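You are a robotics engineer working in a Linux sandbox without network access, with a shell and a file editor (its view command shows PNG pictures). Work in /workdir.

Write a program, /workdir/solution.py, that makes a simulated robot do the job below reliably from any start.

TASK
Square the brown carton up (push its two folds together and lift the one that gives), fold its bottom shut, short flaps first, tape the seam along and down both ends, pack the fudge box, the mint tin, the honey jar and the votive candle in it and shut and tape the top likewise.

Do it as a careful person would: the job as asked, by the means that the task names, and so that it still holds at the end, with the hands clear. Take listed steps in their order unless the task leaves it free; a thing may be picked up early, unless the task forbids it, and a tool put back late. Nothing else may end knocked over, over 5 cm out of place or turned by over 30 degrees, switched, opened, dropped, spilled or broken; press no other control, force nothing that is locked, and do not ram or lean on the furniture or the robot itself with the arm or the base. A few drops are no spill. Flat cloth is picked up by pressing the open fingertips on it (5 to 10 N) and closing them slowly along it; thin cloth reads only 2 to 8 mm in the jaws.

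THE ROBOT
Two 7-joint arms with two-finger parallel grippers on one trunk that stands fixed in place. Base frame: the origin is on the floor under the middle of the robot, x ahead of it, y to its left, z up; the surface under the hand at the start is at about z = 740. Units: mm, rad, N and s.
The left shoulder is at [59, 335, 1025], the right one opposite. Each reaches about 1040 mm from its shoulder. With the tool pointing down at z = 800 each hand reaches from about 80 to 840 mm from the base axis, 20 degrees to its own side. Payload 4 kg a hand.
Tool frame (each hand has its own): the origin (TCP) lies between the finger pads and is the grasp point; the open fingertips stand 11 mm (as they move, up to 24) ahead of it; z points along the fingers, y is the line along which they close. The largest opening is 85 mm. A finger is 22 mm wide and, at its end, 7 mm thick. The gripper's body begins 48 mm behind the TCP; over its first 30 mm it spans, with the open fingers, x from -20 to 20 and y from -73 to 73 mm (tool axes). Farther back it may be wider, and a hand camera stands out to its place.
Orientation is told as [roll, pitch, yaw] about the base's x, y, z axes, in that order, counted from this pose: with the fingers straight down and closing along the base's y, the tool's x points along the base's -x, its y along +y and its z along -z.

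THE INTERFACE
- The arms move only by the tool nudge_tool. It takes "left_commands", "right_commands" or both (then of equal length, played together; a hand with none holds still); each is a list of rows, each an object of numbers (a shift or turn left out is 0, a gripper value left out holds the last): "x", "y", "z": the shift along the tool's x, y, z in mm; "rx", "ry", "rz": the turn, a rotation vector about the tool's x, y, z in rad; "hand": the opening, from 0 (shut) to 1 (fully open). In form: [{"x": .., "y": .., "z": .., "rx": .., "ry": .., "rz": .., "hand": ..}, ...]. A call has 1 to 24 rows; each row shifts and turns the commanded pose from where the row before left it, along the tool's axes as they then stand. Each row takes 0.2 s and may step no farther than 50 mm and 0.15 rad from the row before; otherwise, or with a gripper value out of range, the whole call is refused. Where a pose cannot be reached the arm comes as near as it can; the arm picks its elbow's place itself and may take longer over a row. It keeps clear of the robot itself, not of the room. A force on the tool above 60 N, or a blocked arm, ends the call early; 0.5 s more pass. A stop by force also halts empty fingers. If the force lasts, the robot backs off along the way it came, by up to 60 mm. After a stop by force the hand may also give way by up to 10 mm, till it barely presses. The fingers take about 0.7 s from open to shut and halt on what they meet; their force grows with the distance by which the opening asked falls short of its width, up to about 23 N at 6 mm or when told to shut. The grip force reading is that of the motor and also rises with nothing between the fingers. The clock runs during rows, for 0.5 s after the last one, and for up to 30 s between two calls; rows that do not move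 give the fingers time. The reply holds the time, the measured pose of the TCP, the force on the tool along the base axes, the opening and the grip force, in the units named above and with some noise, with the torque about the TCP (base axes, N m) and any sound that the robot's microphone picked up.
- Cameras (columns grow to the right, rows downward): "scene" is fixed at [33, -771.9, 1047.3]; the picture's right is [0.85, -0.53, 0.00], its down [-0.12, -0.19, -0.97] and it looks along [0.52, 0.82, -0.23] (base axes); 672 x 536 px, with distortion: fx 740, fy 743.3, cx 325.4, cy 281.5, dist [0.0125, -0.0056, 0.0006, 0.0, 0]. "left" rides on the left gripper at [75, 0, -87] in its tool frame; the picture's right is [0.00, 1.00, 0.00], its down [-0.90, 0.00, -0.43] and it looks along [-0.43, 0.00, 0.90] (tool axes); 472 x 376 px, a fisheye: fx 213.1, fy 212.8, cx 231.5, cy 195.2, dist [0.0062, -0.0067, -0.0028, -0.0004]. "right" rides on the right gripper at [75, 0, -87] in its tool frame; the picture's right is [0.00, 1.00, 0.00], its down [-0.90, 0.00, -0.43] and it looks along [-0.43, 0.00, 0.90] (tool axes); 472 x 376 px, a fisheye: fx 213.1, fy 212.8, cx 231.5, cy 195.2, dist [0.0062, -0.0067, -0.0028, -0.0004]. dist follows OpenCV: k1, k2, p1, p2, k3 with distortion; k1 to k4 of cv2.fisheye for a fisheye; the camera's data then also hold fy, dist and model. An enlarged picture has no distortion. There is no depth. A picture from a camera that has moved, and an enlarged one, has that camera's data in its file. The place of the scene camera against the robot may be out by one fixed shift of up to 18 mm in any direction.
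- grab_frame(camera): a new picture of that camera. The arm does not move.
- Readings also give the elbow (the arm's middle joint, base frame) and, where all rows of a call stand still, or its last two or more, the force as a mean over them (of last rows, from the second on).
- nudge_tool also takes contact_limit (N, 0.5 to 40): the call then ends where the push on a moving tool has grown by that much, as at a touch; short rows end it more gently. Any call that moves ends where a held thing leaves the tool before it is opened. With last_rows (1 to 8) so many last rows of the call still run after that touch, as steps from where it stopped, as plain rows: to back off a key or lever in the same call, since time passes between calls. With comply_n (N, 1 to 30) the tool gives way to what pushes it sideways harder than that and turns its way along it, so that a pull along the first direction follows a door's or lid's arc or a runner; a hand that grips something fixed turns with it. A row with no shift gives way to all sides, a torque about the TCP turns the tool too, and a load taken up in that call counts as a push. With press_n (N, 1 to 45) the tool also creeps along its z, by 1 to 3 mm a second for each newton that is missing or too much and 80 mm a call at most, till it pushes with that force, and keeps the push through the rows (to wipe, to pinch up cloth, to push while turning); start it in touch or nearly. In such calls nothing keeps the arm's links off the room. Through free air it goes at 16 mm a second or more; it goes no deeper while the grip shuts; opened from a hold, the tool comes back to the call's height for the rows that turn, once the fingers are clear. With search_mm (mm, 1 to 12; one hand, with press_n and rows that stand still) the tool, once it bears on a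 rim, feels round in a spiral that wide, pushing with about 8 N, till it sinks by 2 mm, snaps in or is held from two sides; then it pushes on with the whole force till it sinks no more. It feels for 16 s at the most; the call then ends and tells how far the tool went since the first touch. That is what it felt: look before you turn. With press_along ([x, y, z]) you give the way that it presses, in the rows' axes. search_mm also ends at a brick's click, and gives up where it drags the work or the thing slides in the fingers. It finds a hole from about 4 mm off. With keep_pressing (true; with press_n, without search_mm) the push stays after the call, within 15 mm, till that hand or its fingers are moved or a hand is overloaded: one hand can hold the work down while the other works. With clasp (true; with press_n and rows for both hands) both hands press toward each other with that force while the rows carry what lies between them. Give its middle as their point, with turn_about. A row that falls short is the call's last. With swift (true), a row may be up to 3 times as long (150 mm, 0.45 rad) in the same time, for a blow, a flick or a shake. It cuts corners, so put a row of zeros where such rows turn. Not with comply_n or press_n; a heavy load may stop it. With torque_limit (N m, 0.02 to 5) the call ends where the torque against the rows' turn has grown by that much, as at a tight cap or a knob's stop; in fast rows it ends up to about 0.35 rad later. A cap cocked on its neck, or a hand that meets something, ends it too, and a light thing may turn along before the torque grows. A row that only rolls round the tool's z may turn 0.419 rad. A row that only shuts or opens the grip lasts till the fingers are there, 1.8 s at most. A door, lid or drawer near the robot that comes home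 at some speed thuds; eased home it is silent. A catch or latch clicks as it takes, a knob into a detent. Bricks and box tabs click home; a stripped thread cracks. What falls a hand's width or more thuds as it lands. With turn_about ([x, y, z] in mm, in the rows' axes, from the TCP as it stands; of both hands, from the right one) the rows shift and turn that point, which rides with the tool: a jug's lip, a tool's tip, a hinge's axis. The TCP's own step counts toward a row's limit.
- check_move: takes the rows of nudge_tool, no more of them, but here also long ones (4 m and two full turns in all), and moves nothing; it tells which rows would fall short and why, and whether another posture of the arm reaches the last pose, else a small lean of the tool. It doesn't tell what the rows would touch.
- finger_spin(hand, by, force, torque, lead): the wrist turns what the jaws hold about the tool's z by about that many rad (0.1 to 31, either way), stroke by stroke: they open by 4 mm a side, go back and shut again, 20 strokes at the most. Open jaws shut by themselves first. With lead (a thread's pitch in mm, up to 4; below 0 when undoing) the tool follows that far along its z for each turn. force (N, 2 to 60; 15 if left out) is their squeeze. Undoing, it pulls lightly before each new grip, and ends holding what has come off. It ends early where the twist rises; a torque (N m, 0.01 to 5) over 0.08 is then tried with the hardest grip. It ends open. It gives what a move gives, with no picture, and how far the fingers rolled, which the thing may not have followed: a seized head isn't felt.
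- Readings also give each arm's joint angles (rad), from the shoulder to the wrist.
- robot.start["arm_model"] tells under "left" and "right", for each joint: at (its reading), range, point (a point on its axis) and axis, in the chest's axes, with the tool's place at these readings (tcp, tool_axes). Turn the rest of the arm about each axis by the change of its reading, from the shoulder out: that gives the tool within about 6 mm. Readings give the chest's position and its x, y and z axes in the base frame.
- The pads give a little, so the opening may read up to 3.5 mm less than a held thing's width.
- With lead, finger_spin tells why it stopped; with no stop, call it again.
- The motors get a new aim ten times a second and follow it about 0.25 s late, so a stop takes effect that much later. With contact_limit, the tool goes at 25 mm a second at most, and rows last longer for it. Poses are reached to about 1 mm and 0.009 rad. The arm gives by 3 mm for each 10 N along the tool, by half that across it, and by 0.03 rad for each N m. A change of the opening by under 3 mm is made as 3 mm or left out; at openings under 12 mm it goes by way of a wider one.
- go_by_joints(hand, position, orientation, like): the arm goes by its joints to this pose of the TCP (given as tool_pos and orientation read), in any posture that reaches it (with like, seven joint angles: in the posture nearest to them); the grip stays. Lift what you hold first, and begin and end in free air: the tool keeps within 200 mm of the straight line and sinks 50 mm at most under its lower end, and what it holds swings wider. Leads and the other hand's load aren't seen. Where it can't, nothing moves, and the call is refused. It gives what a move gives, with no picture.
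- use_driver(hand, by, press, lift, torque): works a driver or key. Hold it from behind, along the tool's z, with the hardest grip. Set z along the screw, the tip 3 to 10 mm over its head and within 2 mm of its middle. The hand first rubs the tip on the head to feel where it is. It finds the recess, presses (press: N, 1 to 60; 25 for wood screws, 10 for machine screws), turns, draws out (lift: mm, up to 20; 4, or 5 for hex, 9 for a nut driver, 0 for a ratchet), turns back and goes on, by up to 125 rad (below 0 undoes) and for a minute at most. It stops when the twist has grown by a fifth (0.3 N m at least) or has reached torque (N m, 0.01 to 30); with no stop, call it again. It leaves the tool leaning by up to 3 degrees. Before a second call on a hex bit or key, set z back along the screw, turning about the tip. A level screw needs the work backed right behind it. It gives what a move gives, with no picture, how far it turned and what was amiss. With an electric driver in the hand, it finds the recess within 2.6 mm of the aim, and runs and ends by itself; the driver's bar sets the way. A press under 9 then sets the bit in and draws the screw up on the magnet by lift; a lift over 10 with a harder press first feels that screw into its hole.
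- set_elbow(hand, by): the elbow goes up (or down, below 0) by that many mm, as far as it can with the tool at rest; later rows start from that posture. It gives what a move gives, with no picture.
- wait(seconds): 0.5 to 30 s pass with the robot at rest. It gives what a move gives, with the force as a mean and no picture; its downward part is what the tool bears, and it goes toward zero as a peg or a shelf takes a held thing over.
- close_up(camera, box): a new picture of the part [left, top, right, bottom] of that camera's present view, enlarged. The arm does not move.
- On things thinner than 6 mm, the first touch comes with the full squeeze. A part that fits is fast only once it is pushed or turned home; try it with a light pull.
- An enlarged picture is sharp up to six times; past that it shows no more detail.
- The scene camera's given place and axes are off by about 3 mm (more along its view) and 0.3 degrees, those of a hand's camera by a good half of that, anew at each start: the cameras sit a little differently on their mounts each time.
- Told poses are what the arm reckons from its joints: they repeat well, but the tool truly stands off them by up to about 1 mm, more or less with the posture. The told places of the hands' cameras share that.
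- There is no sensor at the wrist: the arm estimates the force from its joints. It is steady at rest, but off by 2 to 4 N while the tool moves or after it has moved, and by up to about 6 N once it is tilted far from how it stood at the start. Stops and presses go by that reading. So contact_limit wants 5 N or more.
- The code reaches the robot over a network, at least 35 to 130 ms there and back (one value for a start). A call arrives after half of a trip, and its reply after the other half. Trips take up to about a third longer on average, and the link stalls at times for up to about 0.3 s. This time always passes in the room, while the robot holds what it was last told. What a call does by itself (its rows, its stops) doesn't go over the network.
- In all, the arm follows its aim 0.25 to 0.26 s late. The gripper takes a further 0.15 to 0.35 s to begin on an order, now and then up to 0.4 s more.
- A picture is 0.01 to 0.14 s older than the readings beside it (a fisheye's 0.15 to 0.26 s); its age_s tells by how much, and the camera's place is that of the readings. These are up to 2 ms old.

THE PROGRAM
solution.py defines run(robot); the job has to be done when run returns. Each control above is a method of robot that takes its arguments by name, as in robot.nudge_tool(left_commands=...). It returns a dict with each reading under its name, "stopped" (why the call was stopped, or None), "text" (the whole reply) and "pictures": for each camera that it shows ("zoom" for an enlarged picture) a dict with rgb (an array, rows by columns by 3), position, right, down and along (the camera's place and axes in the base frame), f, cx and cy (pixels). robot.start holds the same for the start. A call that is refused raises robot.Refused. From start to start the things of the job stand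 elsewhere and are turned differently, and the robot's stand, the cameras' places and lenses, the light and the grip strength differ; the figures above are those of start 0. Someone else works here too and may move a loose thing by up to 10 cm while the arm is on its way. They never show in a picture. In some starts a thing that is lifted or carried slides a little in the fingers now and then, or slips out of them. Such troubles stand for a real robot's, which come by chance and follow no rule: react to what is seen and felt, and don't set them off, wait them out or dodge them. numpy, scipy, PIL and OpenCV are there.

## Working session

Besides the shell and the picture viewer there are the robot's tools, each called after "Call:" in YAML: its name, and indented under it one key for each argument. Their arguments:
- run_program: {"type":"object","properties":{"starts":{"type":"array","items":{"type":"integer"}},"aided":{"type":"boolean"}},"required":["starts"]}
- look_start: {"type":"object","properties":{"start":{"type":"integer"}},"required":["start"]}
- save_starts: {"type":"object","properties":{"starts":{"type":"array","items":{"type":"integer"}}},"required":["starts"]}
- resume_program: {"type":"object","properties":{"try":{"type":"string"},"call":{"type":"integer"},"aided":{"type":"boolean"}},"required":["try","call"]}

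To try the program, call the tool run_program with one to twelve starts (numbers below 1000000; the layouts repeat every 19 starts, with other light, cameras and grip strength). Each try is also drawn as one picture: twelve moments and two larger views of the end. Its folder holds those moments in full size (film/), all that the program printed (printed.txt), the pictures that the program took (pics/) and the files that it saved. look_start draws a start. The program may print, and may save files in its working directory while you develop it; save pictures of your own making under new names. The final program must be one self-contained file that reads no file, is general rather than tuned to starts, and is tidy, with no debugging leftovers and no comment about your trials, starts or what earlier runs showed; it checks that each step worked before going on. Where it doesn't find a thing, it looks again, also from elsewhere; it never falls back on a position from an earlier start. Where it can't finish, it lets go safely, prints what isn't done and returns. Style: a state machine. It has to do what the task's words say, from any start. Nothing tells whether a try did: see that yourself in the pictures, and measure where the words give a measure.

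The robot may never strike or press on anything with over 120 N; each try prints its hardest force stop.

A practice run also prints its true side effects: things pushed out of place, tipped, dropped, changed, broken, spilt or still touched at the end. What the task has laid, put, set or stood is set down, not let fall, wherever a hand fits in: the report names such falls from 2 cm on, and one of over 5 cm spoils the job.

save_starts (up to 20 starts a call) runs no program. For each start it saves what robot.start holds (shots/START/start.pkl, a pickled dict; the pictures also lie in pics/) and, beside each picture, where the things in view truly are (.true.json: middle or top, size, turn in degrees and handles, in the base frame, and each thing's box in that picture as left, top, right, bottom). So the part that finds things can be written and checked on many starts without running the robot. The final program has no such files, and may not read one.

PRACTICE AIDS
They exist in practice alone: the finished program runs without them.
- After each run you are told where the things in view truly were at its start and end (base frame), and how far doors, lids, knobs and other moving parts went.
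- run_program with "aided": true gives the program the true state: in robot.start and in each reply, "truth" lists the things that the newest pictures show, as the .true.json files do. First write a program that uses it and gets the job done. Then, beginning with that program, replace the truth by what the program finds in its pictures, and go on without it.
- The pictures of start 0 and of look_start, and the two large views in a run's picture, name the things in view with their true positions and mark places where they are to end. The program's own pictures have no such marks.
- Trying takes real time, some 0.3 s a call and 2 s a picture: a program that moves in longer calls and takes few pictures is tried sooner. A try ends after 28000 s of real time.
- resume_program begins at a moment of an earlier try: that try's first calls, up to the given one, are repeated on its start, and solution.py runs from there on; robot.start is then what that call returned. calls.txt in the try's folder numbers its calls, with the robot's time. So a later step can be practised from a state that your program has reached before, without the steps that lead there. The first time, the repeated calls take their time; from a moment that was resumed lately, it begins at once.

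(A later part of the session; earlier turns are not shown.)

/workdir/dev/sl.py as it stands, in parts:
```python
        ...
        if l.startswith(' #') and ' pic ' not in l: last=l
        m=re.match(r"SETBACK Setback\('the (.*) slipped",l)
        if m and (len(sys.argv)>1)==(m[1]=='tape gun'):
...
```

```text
truly, at the end (base frame, mm): brown carton middle [470.0, -158.0, 792.0], turned -90.0 degrees; fudge box middle [358.0, -148.0, 761.0], turned 94.0 degrees; brown carton inside top [393.0, -158.0, 748.0], turned -90.0 degrees; mint tin middle [379.0, -230.0, 760.0], turned 147.0 degrees; honey jar middle [438.0, -135.0, 767.0], turned 98.0 degrees; votive candle middle [435.0, -180.0, 767.0], turned 6.0 degrees; brown carton back top flap middle [317.0, -164.0, 881.0], turned to 1.1 degrees (shut 90.0, open 0.0); brown carton left top flap middle [394.0, -49.0, 877.0], turned to -0.0 degrees (shut 90.0, open 0.0); brown carton right top flap middle [393.0, -273.0, 877.0], turned to 0.0 degrees (shut 90.0, open 0.0); brown carton front top flap middle [471.0, -158.0, 881.0], turned to -1.3 degrees (shut 90.0, open 0.0); brown carton back wall middle [316.0, -164.0, 792.0], turned to 92.6 degrees (shut 90.0, open 0.0); brown carton left wall middle [394.0, -49.0, 792.0], turned to 87.4 degrees (shut 90.0, open 0.0); brown carton right wall middle [393.0, -273.0, 792.0], turned to 87.4 degrees (shut 90.0, open 0.0); brown carton back bottom flap middle [355.0, -164.0, 742.0], turned to 90.0 degrees (shut 90.0, open 0.0); brown carton right bottom flap middle [391.0, -235.0, 745.0], turned to 89.8 degrees (shut 90.0, open 0.0); brown carton left bottom flap middle [395.0, -88.0, 745.0], turned to 89.8 degrees (shut 90.0, open 0.0)
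truly, parts that move: brown carton left top flap turns from 90 (shut) to 0 (open) degrees: 0 at the start, 0 to 0 on the way, -0 at the end; brown carton front top flap turns from 90 (shut) to 0 (open) degrees: 0 at the start, -1.5 to 1.6 on the way, -1.3 at the end; brown carton back top flap turns from 90 (shut) to 0 (open) degrees: 0 at the start, 0 to 2.2 on the way, 1.1 at the end; brown carton left wall turns from 90 (shut) to 0 (open) degrees: 2 at the start, 2 to 135 on the way, 87.4 at the end; brown carton back wall turns from 90 (shut) to 0 (open) degrees: 178 at the start, 45 to 178 on the way, 92.6 at the end; brown carton left bottom flap turns from 90 (shut) to 0 (open) degrees: 0 at the start, 0 to 151.3 on the way, 89.8 at the end; brown carton front bottom flap turns from 90 (shut) to 0 (open) degrees: 0 at the start, 0 to 90.3 on the way, 90.1 at the end; brown carton back bottom flap turns from 90 (shut) to 0 (open) degrees: 0 at the start, 0 to 90.4 on the way, 90 at the end
pack (top): dropped the fudge box
pack (top): the fudge box is not where it was
pack (top): dropped the mint tin
pack (top): the mint tin is not where it was
pack (top): dropped the honey jar
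pack (top): the honey jar is not where it was
pack (top): the honey jar has been moved
pack (top): dropped the votive candle
pack (top): the votive candle is not where it was
retrieve_good (top): the fingers met something over the votive candle
retrieve_good (top): the fingers met something over the votive candle
retrieve_good (top): the fingers met something over the votive candle
retrieve_good (top): the fingers met something over the votive candle
Not done: fold the top shut, tape the top, set the votive candle down (it fell into the carton)

start 195: the program ran to its end; ended at 1302 s after 875 calls; force stops 0; side effects: favor fudge was dropped, not set down; favor mints was dropped, not set down; favor honey was dropped, not set down; favor candle was dropped, not set down; fudge box was let fall 7 cm into its place; mint tin was let fall 13 cm into its place; picture: runs/098_start195/film.png
truly, at the start (base frame, mm): fudge box middle [464.0, -42.0, 755.0], turned 66.0 degrees; brown carton inside top [372.0, -270.0, 818.0], turned -86.0 degrees; mint tin middle [452.0, 122.0, 752.0], turned -136.0 degrees; honey jar middle [294.0, -90.0, 761.0], turned 102.0 degrees; votive candle middle [295.0, 16.0, 759.0], turned 15.0 degrees; brown carton right top flap middle [514.0, -446.0, 744.0], turned to -0.0 degrees (shut 90.0, open 0.0); brown carton back top flap middle [516.0, -410.0, 751.0], turned to 0.0 degrees (shut 90.0, open 0.0); brown carton right wall middle [430.0, -452.0, 744.0], turned to 2.0 degrees (shut 90.0, open 0.0); brown carton back wall middle [427.0, -417.0, 751.0], turned to 178.0 degrees (shut 90.0, open 0.0); green tape gun middle [454.0, -636.0, 769.0], turned 5.0 degrees; brown carton right bottom flap middle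 [345.0, -458.0, 744.0], turned to -0.0 degrees (shut 90.0, open 0.0); brown carton back bottom flap middle [339.0, -423.0, 751.0], turned to 0.0 degrees (shut 90.0, open 0.0); brown carton front top flap middle [505.0, -261.0, 742.0], turned to 0.0 degrees (shut 90.0, open 0.0); brown carton left top flap middle [499.0, -226.0, 748.0], turned to 0.0 degrees (shut 90.0, open 0.0); brown carton left wall middle [414.0, -232.0, 748.0], turned to 2.0 degrees (shut 90.0, open 0.0); leaflet middle [748.0, -205.0, 873.0], turned -80.0 degrees
truly, at the end (base frame, mm): brown carton middle [528.0, -250.0, 792.0], turned -91.0 degrees; fudge box middle [422.0, -236.0, 761.0], turned 88.0 degrees; brown carton inside top [451.0, -249.0, 748.0], turned -91.0 degrees; mint tin middle [432.0, -324.0, 760.0], turned -126.0 degrees; honey jar middle [503.0, -251.0, 765.0], turned 86.0 degrees; votive candle middle [498.0, -320.0, 769.0], turned 111.0 degrees; brown carton back top flap middle [373.0, -254.0, 881.0], turned to -1.4 degrees (shut 90.0, open 0.0); brown carton right top flap middle [449.0, -364.0, 877.0], turned to -0.0 degrees (shut 90.0, open 0.0); brown carton left top flap middle [453.0, -140.0, 877.0], turned to 0.0 degrees (shut 90.0, open 0.0); brown carton front top flap middle [528.0, -250.0, 881.0], turned to -0.7 degrees (shut 90.0, open 0.0); brown carton back wall middle [374.0, -254.0, 792.0], turned to 92.5 degrees (shut 90.0, open 0.0); brown carton right wall middle [449.0, -364.0, 792.0], turned to 87.5 degrees (shut 90.0, open 0.0); brown carton left wall middle [453.0, -140.0, 792.0], turned to 87.5 degrees (shut 90.0, open 0.0); brown carton back bottom flap middle [412.0, -255.0, 742.0], turned to 90.0 degrees (shut 90.0, open 0.0); brown carton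 right bottom flap middle [448.0, -326.0, 745.0], turned to 89.8 degrees (shut 90.0, open 0.0); brown carton left bottom flap middle [454.0, -178.0, 745.0], turned to 89.8 degrees (shut 90.0, open 0.0)
truly, parts that move: brown carton right top flap turns from 90 (shut) to 0 (open) degrees: -0 at the start, -0 to -0 on the way, -0 at the end; brown carton back top flap turns from 90 (shut) to 0 (open) degrees: 0 at the start, -1.4 to 2.1 on the way, -1.4 at the end; brown carton right wall turns from 90 (shut) to 0 (open) degrees: 2 at the start, 2 to 135 on the way, 87.5 at the end; brown carton back wall turns from 90 (shut) to 0 (open) degrees: 178 at the start, 45 to 178 on the way, 92.5 at the end; brown carton right bottom flap turns from 90 (shut) to 0 (open) degrees: -0 at the start, -0 to 153.6 on the way, 89.8 at the end; brown carton back bottom flap turns from 90 (shut) to 0 (open) degrees: 0 at the start, 0 to 90.4 on the way, 90 at the end; brown carton front top flap turns from 90 (shut) to 0 (open) degrees: 0 at the start, -2.3 to 0.9 on the way, -0.7 at the end; brown carton left top flap turns from 90 (shut) to 0 (open) degrees: 0 at the start, 0 to 0 on the way, 0 at the end
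pack (top): dropped the fudge box
pack (top): the fudge box is not where it was
pack (top): the fudge box has been moved
pack (top): the fudge box cannot be grasped where it lies
pack (top): the fudge box cannot be grasped where it lies
pack (top): dropped the mint tin
pack (top): the mint tin is not where it was
pack (top): dropped the honey jar
pack (top): the honey jar is not where it was
retrieve_good (top): the fingers met something over the honey jar
retrieve_good (top): the fingers met something over the honey jar
retrieve_good (top): the fingers met something over the honey jar
retrieve_good (top): the fingers met something over the honey jar
pack (top): dropped the votive candle
pack (top): the votive candle is not where it was
retrieve_good (top): the fingers met something over the votive candle
retrieve_good (top): the fingers met something over the votive candle
retrieve_good (top): the fingers met something over the votive candle
retrieve_good (top): the fingers met something over the votive candle
Not done: fold the top shut, tape the top, set the honey jar down (it fell into the carton), set the votive candle down (it fell into the carton)

start 196: the program ran to its end; ended at 1307 s after 851 calls; force stops 0; side effects: favor honey was dropped, not set down; favor fudge was dropped, not set down; favor mints was dropped, not set down; favor candle was dropped, not set down; fudge box was let fall 18 cm into its place; mint tin was let fall 17 cm into its place; picture: runs/098_start196/film.png
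truly, at the start (base frame, mm): brown carton middle [435.0, -125.0, 742.0], turned -90.0 degrees; fudge box middle [465.0, 105.0, 755.0], turned -112.0 degrees; brown carton inside top [390.0, -125.0, 818.0], turned -90.0 degrees; mint tin middle [608.0, -8.0, 752.0], turned -43.0 degrees; honey jar middle [637.0, 164.0, 761.0], turned -59.0 degrees; votive candle middle [367.0, 227.0, 759.0], turned -26.0 degrees; brown carton back top flap middle [524.0, -275.0, 751.0], turned to 0.0 degrees (shut 90.0, open 0.0); brown carton front top flap middle [524.0, -125.0, 742.0], turned to 0.0 degrees (shut 90.0, open 0.0); brown carton back wall middle [435.0, -275.0, 751.0], turned to 178.0 degrees (shut 90.0, open 0.0); brown carton left top flap middle [520.0, -90.0, 748.0], turned to 0.0 degrees (shut 90.0, open 0.0); brown carton right top flap middle [520.0, -310.0, 744.0], turned to -0.0 degrees (shut 90.0, open 0.0); brown carton left wall middle [435.0, -90.0, 748.0], turned to 2.0 degrees (shut 90.0, open 0.0); brown carton right wall middle [435.0, -310.0, 744.0], turned to 2.0 degrees (shut 90.0, open 0.0); brown carton back bottom flap middle [346.0, -275.0, 751.0], turned to 0.0 degrees (shut 90.0, open 0.0); brown carton front bottom flap middle [346.0, -125.0, 742.0], turned to 0.0 degrees (shut 90.0, open 0.0); brown carton left bottom flap middle [350.0, -90.0, 748.0], turned to 0.0 degrees (shut 90.0, open 0.0)
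truly, at the end (base frame, mm): brown carton middle [518.0, -197.0, 792.0], turned -90.0 degrees; fudge box middle [410.0, -186.0, 761.0], turned 86.0 degrees; brown carton inside top [441.0, -197.0, 748.0], turned -90.0 degrees; mint tin middle [411.0, -276.0, 760.0], turned 14.0 degrees; honey jar middle [494.0, -180.0, 765.0], turned -94.0 degrees; votive candle middle [481.0, -223.0, 765.0], turned -149.0 degrees; brown carton back top flap middle [365.0, -203.0, 881.0], turned to 0.8 degrees (shut 90.0, open 0.0); brown carton left top flap middle [441.0, -88.0, 877.0], turned to 0.0 degrees (shut 90.0, open 0.0); brown carton front top flap middle [519.0, -197.0, 881.0], turned to -1.4 degrees (shut 90.0, open 0.0); brown carton right top flap middle [442.0, -312.0, 877.0], turned to -0.0 degrees (shut 90.0, open 0.0); brown carton back wall middle [365.0, -203.0, 792.0], turned to 92.6 degrees (shut 90.0, open 0.0); brown carton left wall middle [441.0, -88.0, 792.0], turned to 87.4 degrees (shut 90.0, open 0.0); brown carton right wall middle [442.0, -312.0, 792.0], turned to 87.4 degrees (shut 90.0, open 0.0); brown carton back bottom flap middle [403.0, -203.0, 742.0], turned to 90.0 degrees (shut 90.0, open 0.0); brown carton left bottom flap middle [443.0, -126.0, 745.0], turned to 89.7 degrees (shut 90.0, open 0.0); brown carton right bottom flap middle [440.0, -274.0, 745.0], turned to 89.7 degrees (shut 90.0, open 0.0)
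truly, parts that move: brown carton back top flap turns from 90 (shut) to 0 (open) degrees: 0 at the start, 0 to 1.8 on the way, 0.8 at the end; brown carton front top flap turns from 90 (shut) to 0 (open) degrees: 0 at the start, -1.5 to 1 on the way, -1.4 at the end; brown carton back wall turns from 90 (shut) to 0 (open) degrees: 178 at the start, 45 to 178 on the way, 92.6 at the end; brown carton left top flap turns from 90 (shut) to 0 (open) degrees: 0 at the start, 0 to 0 on the way, 0 at the end; brown carton right top flap turns from 90 (shut) to 0 (open) degrees: -0 at the start, -0 to -0 on the way, -0 at the end; brown carton left wall turns from 90 (shut) to 0 (open) degrees: 2 at the start, 2 to 135 on the way, 87.4 at the end; brown carton right wall turns from 90 (shut) to 0 (open) degrees: 2 at the start, 2 to 135 on the way, 87.4 at the end; brown carton back bottom flap turns from 90 (shut) to 0 (open) degrees: 0 at the start, 0 to 90.4 on the way, 90 at the end
pack (top): dropped the fudge box
pack (top): the fudge box is not where it was
pack (top): dropped the mint tin
pack (top): the mint tin is not where it was
pack (top): the honey jar has been moved
pack (top): dropped the honey jar
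pack (top): the honey jar is not where it was
retrieve_good (top): the fingers met something over the honey jar
retrieve_good (top): the fingers met something over the honey jar
retrieve_good (top): the fingers met something over the honey jar
retrieve_good (top): the fingers met something over the honey jar
pack (top): dropped the votive candle
pack (top): the votive candle is not where it was
retrieve_good (top): the fingers did not shut on the votive candle
retrieve_good (top): the fingers did not shut on the votive candle
Not done: fold the top shut, tape the top, set the honey jar down (it fell into the carton)

start 197: the program ran to its end; ended at 893 s after 581 calls; force stops 0; side effects: favor fudge was dropped, not set down; favor mints was dropped, not set down; fudge box was let fall 19 cm into its place; mint tin was let fall 8 cm into its place; picture: runs/098_start197/film.png
truly, at the start (base frame, mm): brown carton middle [502.0, -146.0, 742.0], turned -113.0 degrees; fudge box middle [540.0, 170.0, 755.0], turned 110.0 degrees; brown carton inside top [461.0, -129.0, 818.0], turned -113.0 degrees; mint tin middle [455.0, 71.0, 752.0], turned -73.0 degrees; honey jar middle [565.0, 45.0, 761.0], turned 3.0 degrees; votive candle middle [656.0, 103.0, 759.0], turned 38.0 degrees; brown carton back wall middle [444.0, -284.0, 751.0], turned to 178.0 degrees (shut 90.0, open 0.0); brown carton left wall middle [516.0, -114.0, 748.0], turned to 2.0 degrees (shut 90.0, open 0.0); brown carton back top flap middle [525.0, -319.0, 751.0], turned to 0.0 degrees (shut 90.0, open 0.0); brown carton front top flap middle [584.0, -181.0, 742.0], turned to 0.0 degrees (shut 90.0, open 0.0); brown carton left top flap middle [594.0, -147.0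, 748.0], turned to 0.0 degrees (shut 90.0, open 0.0); brown carton back bottom flap middle [362.0, -249.0, 751.0], turned to 0.0 degrees (shut 90.0, open 0.0); brown carton front bottom flap middle [421.0, -111.0, 742.0], turned to 0.0 degrees (shut 90.0, open 0.0); brown carton left bottom flap middle [438.0, -81.0, 748.0], turned to 0.0 degrees (shut 90.0, open 0.0); brown carton right bottom flap middle [352.0, -283.0, 744.0], turned to -0.0 degrees (shut 90.0, open 0.0); leaflet middle [854.0, -205.0, 873.0], turned -88.0 degrees
truly, at the end (base frame, mm): brown carton middle [518.0, -196.0, 793.0], turned -90.0 degrees; brown carton inside top [441.0, -196.0, 748.0], turned -90.0 degrees; mint tin middle [424.0, -274.0, 760.0], turned 60.0 degrees; honey jar middle [565.0, 45.0, 761.0], turned 3.0 degrees; votive candle middle [656.0, 103.0, 759.0], turned 38.0 degrees; leaflet middle [858.0, -204.0, 873.0], turned -87.0 degrees; brown carton front top flap middle [517.0, -196.0, 882.0], turned to 0.5 degrees (shut 90.0, open 0.0); mirror drum middle [375.0, 745.0, 800.0], turned -90.0 degrees; brown carton right top flap middle [441.0, -311.0, 878.0], turned to -0.0 degrees (shut 90.0, open 0.0); green tape gun middle [562.0, -681.0, 769.0], turned 28.0 degrees; brown carton right wall middle [441.0, -311.0, 793.0], turned to 87.4 degrees (shut 90.0, open 0.0); brown carton front bottom flap middle [480.0, -196.0, 742.0], turned to 89.8 degrees (shut 90.0, open 0.0); brown carton right bottom flap middle [440.0, -273.0, 746.0], turned to 89.9 degrees (shut 90.0, open 0.0)
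truly, parts that move: brown carton back wall turns from 90 (shut) to 0 (open) degrees: 178 at the start, 45 to 178 on the way, 92.6 at the end; brown carton left wall turns from 90 (shut) to 0 (open) degrees: 2 at the start, 2 to 135 on the way, 87.4 at the end; brown carton back top flap turns from 90 (shut) to 0 (open) degrees: 0 at the start, 0 to 1.8 on the way, 1 at the end; brown carton front top flap turns from 90 (shut) to 0 (open) degrees: 0 at the start, 0 to 1.2 on the way, 0.5 at the end; brown carton left top flap turns from 90 (shut) to 0 (open) degrees: 0 at the start, 0 to 0 on the way, 0 at the end; brown carton back bottom flap turns from 90 (shut) to 0 (open) degrees: 0 at the start, 0 to 90.4 on the way, 90.2 at the end; brown carton front bottom flap turns from 90 (shut) to 0 (open) degrees: 0 at the start, 0 to 90.4 on the way, 89.8 at the end; brown carton left bottom flap turns from 90 (shut) to 0 (open) degrees: 0 at the start, 0 to 153.7 on the way, 89.9 at the end
pack (top): dropped the fudge box
pack (top): the fudge box is not where it was
pack (top): dropped the mint tin
pack (top): the mint tin is not where it was
pack (top): the mint tin is not where it was
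pack (top): the mint tin is not where it was
pack (top): the mint tin is not where it was
pack (top): the mint tin is not where it was
pack (top): the mint tin is not where it was
pack (top): the mint tin is not where it was
pack (top): the mint tin is not where it was
Not done: pack the mint tin, pack the honey jar, pack the votive candle, fold the top shut, tape the top

start 198: the program ran to its end; ended at 1190 s after 707 calls; force stops 0; side effects: favor mints was dropped, not set down; favor honey was dropped, not set down; favor candle was dropped, not set down; mint tin was let fall 18 cm into its place; honey jar was let fall 10 cm into its place; votive candle was let fall 17 cm into its place; picture: runs/098_start198/film.png
truly, at the start (base frame, mm): brown carton middle [385.0, -75.0, 742.0], turned -90.0 degrees; fudge box middle [570.0, 153.0, 755.0], turned -160.0 degrees; brown carton inside top [340.0, -75.0, 818.0], turned -90.0 degrees; mint tin middle [381.0, 174.0, 752.0], turned -168.0 degrees; honey jar middle [494.0, 275.0, 761.0], turned 158.0 degrees; votive candle middle [243.0, 197.0, 759.0], turned -108.0 degrees; brown carton back top flap middle [474.0, -225.0, 751.0], turned to 0.0 degrees (shut 90.0, open 0.0); brown carton back wall middle [385.0, -225.0, 751.0], turned to 178.0 degrees (shut 90.0, open 0.0); leaflet middle [729.0, -150.0, 873.0], turned -90.0 degrees; brown carton front top flap middle [474.0, -75.0, 742.0], turned to 0.0 degrees (shut 90.0, open 0.0); brown carton left top flap middle [470.0, -40.0, 748.0], turned to 0.0 degrees (shut 90.0, open 0.0); brown carton left wall middle [385.0, -40.0, 748.0], turned to 2.0 degrees (shut 90.0, open 0.0); brown carton back bottom flap middle [296.0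, -225.0, 751.0], turned to 0.0 degrees (shut 90.0, open 0.0); brown carton front bottom flap middle [296.0, -75.0, 742.0], turned to 0.0 degrees (shut 90.0, open 0.0); brown carton left bottom flap middle [300.0, -40.0, 748.0], turned to 0.0 degrees (shut 90.0, open 0.0); green tape gun middle [389.0, -491.0, 769.0], turned 10.0 degrees
truly, at the end (base frame, mm): brown carton middle [521.0, -197.0, 792.0], turned -90.0 degrees; fudge box middle [407.0, -187.0, 761.0], turned -92.0 degrees; brown carton inside top [444.0, -197.0, 748.0], turned -90.0 degrees; mint tin middle [428.0, -269.0, 760.0], turned -61.0 degrees; honey jar middle [486.0, -173.0, 767.0], turned 42.0 degrees; votive candle middle [488.0, -222.0, 765.0], turned -97.0 degrees; brown carton back top flap middle [367.0, -205.0, 881.0], turned to -0.4 degrees (shut 90.0, open 0.0); brown carton left top flap middle [443.0, -89.0, 877.0], turned to 0.0 degrees (shut 90.0, open 0.0); brown carton right top flap middle [445.0, -313.0, 877.0], turned to 0.1 degrees (shut 90.0, open 0.0); brown carton front top flap middle [522.0, -197.0, 881.0], turned to -1.4 degrees (shut 90.0, open 0.0); brown carton back wall middle [367.0, -205.0, 792.0], turned to 92.6 degrees (shut 90.0, open 0.0); brown carton left wall middle [443.0, -89.0, 792.0], turned to 87.4 degrees (shut 90.0, open 0.0); brown carton right wall middle [445.0, -313.0, 792.0], turned to 87.4 degrees (shut 90.0, open 0.0); brown carton back bottom flap middle [405.0, -204.0, 742.0], turned to 90.0 degrees (shut 90.0, open 0.0); brown carton left bottom flap middle [445.0, -127.0, 745.0], turned to 89.8 degrees (shut 90.0, open 0.0); brown carton right bottom flap middle [443.0, -274.0, 745.0], turned to 89.8 degrees (shut 90.0, open 0.0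)
truly, parts that move: brown carton back top flap turns from 90 (shut) to 0 (open) degrees: 0 at the start, -0.4 to 2 on the way, -0.4 at the end; brown carton back wall turns from 90 (shut) to 0 (open) degrees: 178 at the start, 45 to 178 on the way, 92.6 at the end; brown carton front top flap turns from 90 (shut) to 0 (open) degrees: 0 at the start, -1.5 to 1.1 on the way, -1.4 at the end; brown carton left top flap turns from 90 (shut) to 0 (open) degrees: 0 at the start, 0 to 0 on the way, 0 at the end; brown carton left wall turns from 90 (shut) to 0 (open) degrees: 2 at the start, 2 to 135 on the way, 87.4 at the end; brown carton back bottom flap turns from 90 (shut) to 0 (open) degrees: 0 at the start, 0 to 90.3 on the way, 90 at the end; brown carton front bottom flap turns from 90 (shut) to 0 (open) degrees: 0 at the start, 0 to 90.4 on the way, 90.1 at the end; brown carton left bottom flap turns from 90 (shut) to 0 (open) degrees: 0 at the start, 0 to 151.7 on the way, 89.8 at the end
pack (top): dropped the fudge box
pack (top): the fudge box is not where it was
pack (top): dropped the mint tin
pack (top): the mint tin is not where it was
pack (top): dropped the honey jar
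pack (top): the honey jar is not where it was
pack (top): dropped the votive candle
pack (top): the votive candle is not where it was
retrieve_good (top): the fingers met something over the votive candle
pack (top): the votive candle has been moved
Not done: fold the top shut, tape the top

start 199: the program ran to its end; ended at 1128 s after 738 calls; force stops 0; side effects: favor fudge was dropped, not set down; favor mints was dropped, not set down; favor honey was dropped, not set down; favor candle was dropped, not set down; fudge box was let fall 19 cm into its place; mint tin was let fall 13 cm into its place; picture: runs/098_start199/film.png
truly, at the start (base frame, mm): brown carton middle [566.0, 84.0, 742.0], turned -95.0 degrees; fudge box middle [519.0, 400.0, 755.0], turned -129.0 degrees; brown carton inside top [522.0, 88.0, 818.0], turned -95.0 degrees; mint tin middle [371.0, 146.0, 752.0], turned 138.0 degrees; honey jar middle [661.0, 246.0, 761.0], turned 72.0 degrees; votive candle middle [583.0, 252.0, 759.0], turned 179.0 degrees; brown carton back bottom flap middle [465.0, -58.0, 751.0], turned to 0.0 degrees (shut 90.0, open 0.0); brown carton right bottom flap middle [466.0, -94.0, 744.0], turned to -0.0 degrees (shut 90.0, open 0.0); brown carton back wall middle [554.0, -66.0, 751.0], turned to 178.0 degrees (shut 90.0, open 0.0); brown carton front bottom flap middle [478.0, 91.0, 742.0], turned to 0.0 degrees (shut 90.0, open 0.0); brown carton left bottom flap middle [484.0, 126.0, 748.0], turned to 0.0 degrees (shut 90.0, open 0.0); brown carton right wall middle [551.0, -101.0, 744.0], turned to 2.0 degrees (shut 90.0, open 0.0); brown carton left wall middle [569.0, 119.0, 748.0], turned to 2.0 degrees (shut 90.0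, open 0.0); brown carton left top flap middle [654.0, 112.0, 748.0], turned to 0.0 degrees (shut 90.0, open 0.0); brown carton back top flap middle [642.0, -73.0, 751.0], turned to 0.0 degrees (shut 90.0, open 0.0); brown carton right top flap middle [636.0, -108.0, 744.0], turned to -0.0 degrees (shut 90.0, open 0.0)
truly, at the end (base frame, mm): brown carton middle [506.0, -166.0, 792.0], turned -90.0 degrees; fudge box middle [395.0, -157.0, 761.0], turned 93.0 degrees; brown carton inside top [429.0, -166.0, 748.0], turned -90.0 degrees; mint tin middle [412.0, -242.0, 760.0], turned -101.0 degrees; honey jar middle [467.0, -144.0, 767.0], turned -143.0 degrees; votive candle middle [471.0, -207.0, 769.0], turned -90.0 degrees; brown carton back top flap middle [353.0, -172.0, 881.0], turned to 0.8 degrees (shut 90.0, open 0.0); brown carton left top flap middle [430.0, -57.0, 877.0], turned to 0.0 degrees (shut 90.0, open 0.0); brown carton right top flap middle [428.0, -281.0, 877.0], turned to -0.1 degrees (shut 90.0, open 0.0); brown carton front top flap middle [506.0, -166.0, 881.0], turned to -0.5 degrees (shut 90.0, open 0.0); brown carton back wall middle [352.0, -172.0, 792.0], turned to 92.5 degrees (shut 90.0, open 0.0); brown carton left wall middle [430.0, -57.0, 792.0], turned to 87.5 degrees (shut 90.0, open 0.0); brown carton right wall middle [428.0, -281.0, 792.0], turned to 87.5 degrees (shut 90.0, open 0.0); brown carton back bottom flap middle [390.0, -172.0, 742.0], turned to 90.0 degrees (shut 90.0, open 0.0); brown carton right bottom flap middle [427.0, -243.0, 745.0], turned to 89.7 degrees (shut 90.0, open 0.0); brown carton left bottom flap middle [431.0, -95.0, 745.0], turned to 89.7 degrees (shut 90.0, open 0.0)
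truly, parts that move: brown carton back bottom flap turns from 90 (shut) to 0 (open) degrees: 0 at the start, 0 to 90.4 on the way, 90 at the end; brown carton right bottom flap turns from 90 (shut) to 0 (open) degrees: -0 at the start, -0 to 152.8 on the way, 89.7 at the end; brown carton back wall turns from 90 (shut) to 0 (open) degrees: 178 at the start, 45 to 178 on the way, 92.5 at the end; brown carton front bottom flap turns from 90 (shut) to 0 (open) degrees: 0 at the start, 0 to 90.4 on the way, 90 at the end; brown carton left bottom flap turns from 90 (shut) to 0 (open) degrees: 0 at the start, 0 to 150.7 on the way, 89.7 at the end; brown carton right wall turns from 90 (shut) to 0 (open) degrees: 2 at the start, 2 to 135 on the way, 87.5 at the end; brown carton left wall turns from 90 (shut) to 0 (open) degrees: 2 at the start, 2 to 135 on the way, 87.5 at the end; brown carton left top flap turns from 90 (shut) to 0 (open) degrees: 0 at the start, 0 to 0 on the way, 0 at the end
pack (top): dropped the fudge box
pack (top): the fudge box is not where it was
pack (top): dropped the mint tin
pack (top): the mint tin is not where it was
pack (top): dropped the honey jar
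pack (top): the honey jar is not where it was
pack (top): dropped the votive candle
pack (top): the votive candle is not where it was
retrieve_good (top): the fingers met something over the votive candle
retrieve_good (top): the fingers met something over the votive candle
retrieve_good (top): the fingers met something over the votive candle
retrieve_good (top): the fingers met something over the votive candle
Not done: fold the top shut, tape the top, set the votive candle down (it fell into the carton)
```

```bash
cd /workdir/runs; for k in 193 195 196 198; do echo "== $k"; awk '/DROP honey/{f=1} f' 098_start$k/log.txt | grep -E "DROP|GRASP|SETBACK|retrieve_good:|INSIDE (honey|votive)" | grep -vE "F\[-?[0-3] -?[0-3] -?[0-3]\]" | sed -e 's/ q\[.*//; s/SETBACK Setback//; s/retrieve_good:/rg/' | awk '/INSIDE/{if(p)next;p=1} !/INSIDE/{p=0} 1' | grep -v "not where it was" | cut -c1-130 | head -24; done
```

```text
== 193
   DROP honey jar 203
('dropped the honey jar')
   INSIDE honey jar true [ 45.2 -13.4  26. ] yaw 105 tilt 90 err [17.6  6.9] -1
   GRASP honey jar right yaw 150 tilt 0 lean -14 walls -4 others 11 z 36
('the fingers met something over the honey jar')
   INSIDE honey jar true [ 45.3 -13.5  26. ] yaw 105 tilt 90 err [17.5  8.3] -0
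   GRASP honey jar left yaw -180 tilt 0 lean -14 walls -5 others 23 z 36
('the fingers met something over the honey jar')
   INSIDE honey jar true [ 45.7 -13.3  26. ] yaw 105 tilt 90 err [17.1  8.1] -0
   GRASP honey jar left yaw 45 tilt -14 lean 21 walls -4 others 7 z 44
('the fingers met something over the honey jar')
   INSIDE honey jar true [ 45.4 -12.8  26. ] yaw 105 tilt 90 err [16.9  7.1] -5
   GRASP honey jar left yaw -45 tilt 14 lean 21 walls -4 others 7 z 44
('the fingers met something over the honey jar')
   INSIDE honey jar true [ 44.9 -13.   26. ] yaw 105 tilt 90 err [17.3  8.2] 2
   DROP votive candle 71
('dropped the votive candle')
   INSIDE votive candle true [ 45.  -87.2  27. ] yaw 26 tilt 180 err [0.9 5.6] 11
   GRASP votive candle right yaw 135 tilt 21 lean -28 walls -8 others 6 z 48
 #698 t1082 rg1947  R F[-1 -4 -1] e[-1 0 131] g64
('the fingers met something over the votive candle')
   INSIDE votive candle true [ 45.1 -86.3  27. ] yaw 26 tilt 180 err None None
   GRASP votive candle left yaw 60 tilt -28 lean 0 walls -11 others 3 z 49
('the fingers met something over the votive candle')
== 195
   DROP honey jar 192
('dropped the honey jar')
   INSIDE honey jar true [50.  -0.9 26. ] yaw 89 tilt 90 err None None
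   GRASP honey jar right yaw 150 tilt -14 lean -7 walls -6 others 18 z 42
('the fingers met something over the honey jar')
   INSIDE honey jar true [49.6 -0.7 26. ] yaw 89 tilt 90 err None None
   GRASP honey jar left yaw -150 tilt 14 lean -7 walls -6 others 20 z 42
('the fingers met something over the honey jar')
   INSIDE honey jar true [50.2 -0.9 26. ] yaw 89 tilt 90 err None None
   GRASP honey jar right yaw -30 tilt 21 lean 21 walls -5 others 14 z 47
('the fingers met something over the honey jar')
   INSIDE honey jar true [49.7 -1.  26. ] yaw 89 tilt 90 err None None
   GRASP honey jar left yaw 30 tilt -21 lean 21 walls -5 others 13 z 47
('the fingers met something over the honey jar')
   INSIDE honey jar true [49.3 -0.8 26. ] yaw 89 tilt 90 err None None
   DROP votive candle 103
('dropped the votive candle')
   INSIDE votive candle true [ 46.4 -69.1  29. ] yaw 112 tilt 90 err [1.9 7. ] -81
   GRASP votive candle right yaw 135 tilt 0 lean -21 walls -6 others 6 z 36
('the fingers met something over the votive candle')
   INSIDE votive candle true [ 44.8 -68.1  29. ] yaw 112 tilt 90 err None None
   GRASP votive candle right yaw 45 tilt -28 lean 14 walls -4 others 5 z 51
 #766 t1169 rg1945  R F[1 -1 4] e[1 1 -0] g64
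('the fingers met something over the votive candle')
== 196
   DROP honey jar 194
('dropped the honey jar')
   INSIDE honey jar true [ 47.4 -20.   26. ] yaw -78 tilt 90 err [15.5  6.2] -2
   GRASP honey jar left yaw -150 tilt 14 lean -7 walls -4 others 20 z 42
('the fingers met something over the honey jar')
   INSIDE honey jar true [ 47.4 -20.3  26. ] yaw -78 tilt 90 err [15.3  6.4] -3
   GRASP honey jar left yaw 150 tilt 0 lean -14 walls -5 others 9 z 36
('the fingers met something over the honey jar')
   INSIDE honey jar true [ 47.  -20.1  26. ] yaw -78 tilt 90 err [16.   6.6] -2
   GRASP honey jar left yaw 30 tilt -21 lean 21 walls -4 others 12 z 47
('the fingers met something over the honey jar')
   INSIDE honey jar true [ 46.5 -20.1  26. ] yaw -78 tilt 90 err [14.9  6. ] -6
   GRASP honey jar left yaw -45 tilt 21 lean 21 walls -4 others 6 z 47
 #590 t924 rg1945  L F[-4 2 1] e[-0 -1 -0] g64
('the fingers met something over the honey jar')
   INSIDE honey jar true [ 46.5 -20.   26. ] yaw -79 tilt 90 err [15.6  6.6] -2
   DROP votive candle 154
('dropped the votive candle')
   INSIDE votive candle true [  7.7 -33.8  45. ] yaw 109 tilt 42 err [19.1  1.8] -69
   GRASP votive candle right yaw 150 tilt 7 lean 0 walls -1 others -5 z 37
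 #692 t1060 rg1949  R F[3 -2 15] e[3 0 7] g0
('the fingers did not shut on the votive candle')
   INSIDE votive candle true [ 15.8 -43.4  29. ] yaw 41 tilt 89 err [32.4 54.3] 49
   GRASP votive candle right yaw 90 tilt -14 lean -7 walls 4 others -2 z 42
== 198
   DROP honey jar 117
('dropped the honey jar')
   INSIDE honey jar true [25.8 14.6 26. ] yaw 72 tilt 6 err [0.5 1.7] 30
   GRASP honey jar left yaw -45 tilt 21 lean 7 walls 6 others -1 z 46
   INSIDE honey jar true [41.9 24.3 27. ] yaw 41 tilt 8 err [1.3 1.3] 57
   DROP votive candle 195
('dropped the votive candle')
   INSIDE votive candle true [ 50.3 -48.4  27. ] yaw -96 tilt 180 err [-0.2  5. ] -53
   GRASP votive candle right yaw 150 tilt 14 lean -21 walls -5 others 2 z 44
('the fingers met something over the votive candle')
   INSIDE votive candle true [ 49.6 -48.2  27. ] yaw -96 tilt 180 err [0.1 4.7] -26
   GRASP votive candle right yaw 30 tilt -21 lean 21 walls -4 others 14 z 47
('the votive candle has been moved')
   INSIDE votive candle true [ 43.4 -24.8  25. ] yaw -97 tilt 173 err [1.5 5.4] -5
```

```bash
cd /workdir/runs; for k in 191 197; do echo "== $k"; awk '/DROP mint/{f=1} f' 098_start$k/log.txt | grep -E "STATE|fit good|FALLEN|SETBACK" | cut -c1-90 | head -12; done; echo; grep -h "INSIDE" 098_start*/log.txt | python3 -c "
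import sys,re,collections
D=collections.defaultdict(list)
for l in sys.stdin:
    m=re.match(r'\s*INSIDE (.*) true \[(.*?)\] yaw (\S+) tilt (\S+) err (None|\[.*?\]) (\S+)',l)
    n,p,y,t,e,ey=m.groups(); t=float(t); key=(n,'up' if t<20 else 'side' if t<150 else 'down')
    D[key].append(None if e=='None' else sum(float(x)**2 for x in e[1:-1].split())**.5)
for k,v in sorted(D.items()):
    w=sorted(x for x in v if x is not None); print(k,len(v),'none',v.count(None),'median %.1f max %.1f'%(w[len(w)//2],w[-1]) if w else '')
"
```

```text
== 191
SETBACK Setback('dropped the mint tin')
STATE pack top call 358 carton [ 437.1 -198.2    0.4] station [ 440. -200.    0.]
   fit good_shape [406.1  68.4   0. ] s0.00 d [30. 30. 15.]
SETBACK Setback('the mint tin is not where it was')
STATE pack top call 367 carton [ 437.1 -198.2    0.4] station [ 440. -200.    0.]
STATE seek_good top call 367 carton [ 437.1 -198.2    0.4] station [ 440. -200.    0.]
   fit good_shape [ 296.  -561.2    0.4] s0.54 d [ 1.   1.2 12.7]
   fit good_shape [ 687.  -319.4   -1.9] s0.67 d [ 1.5  1.1 13.2]
   fit good_shape [ 301.5 -556.4    2.4] s0.56 d [ 1.   1.1 13.3]
   fit good_shape [397.7 166.7   2.9] s0.46 d [ 0.7  1.1 12.7]
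   fit good_shape [ 242.  -387.2    0. ] s0.00 d [30. 30. 15.]
   fit good_shape [ 297.6 -557.7   -2. ] s0.59 d [ 0.9  1.  12.7]
== 197
SETBACK Setback('dropped the mint tin')
STATE pack top call 306 carton [ 442.4 -201.6    1.3] station [ 440. -200.    0.]
   fit good_shape [380.6  71.6   0. ] s0.00 d [30. 30. 15.]
SETBACK Setback('the mint tin is not where it was')
STATE pack top call 315 carton [ 442.4 -201.6    1.3] station [ 440. -200.    0.]
STATE seek_good top call 315 carton [ 442.4 -201.6    1.3] station [ 440. -200.    0.]
   fit good_shape [656.5 102.3   3.4] s0.51 d [ 0.9  1.  13.3]
   fit good_shape [ 784.3 -391.8   -0.2] s0.65 d [ 1.6  1.3 13.6]
STATE right_good top call 327 carton [ 442.4 -201.6    1.3] station [ 440. -200.    0.]
   fit good_shape [ 791.3 -394.6    0.6] s0.31 d [ 0.7  0.6 10.6]
STATE pack top call 342 carton [ 442.4 -201.6    1.3] station [ 440. -200.    0.]
   fit good_shape [ 784.2 -393.    -1.6] s0.38 d [ 1.1  1.  13.6]

('fudge box', 'up') 74 none 0 median 5.8 max 11.4
('honey jar', 'side') 50 none 13 median 18.5 max 64.0
('honey jar', 'up') 22 none 0 median 2.1 max 6.6
('mint tin', 'up') 60 none 0 median 4.8 max 69.0
('votive candle', 'down') 20 none 4 median 5.6 max 7.3
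('votive candle', 'side') 48 none 9 median 5.5 max 63.2
('votive candle', 'up') 1 none 0 median 8.5 max 8.5
```

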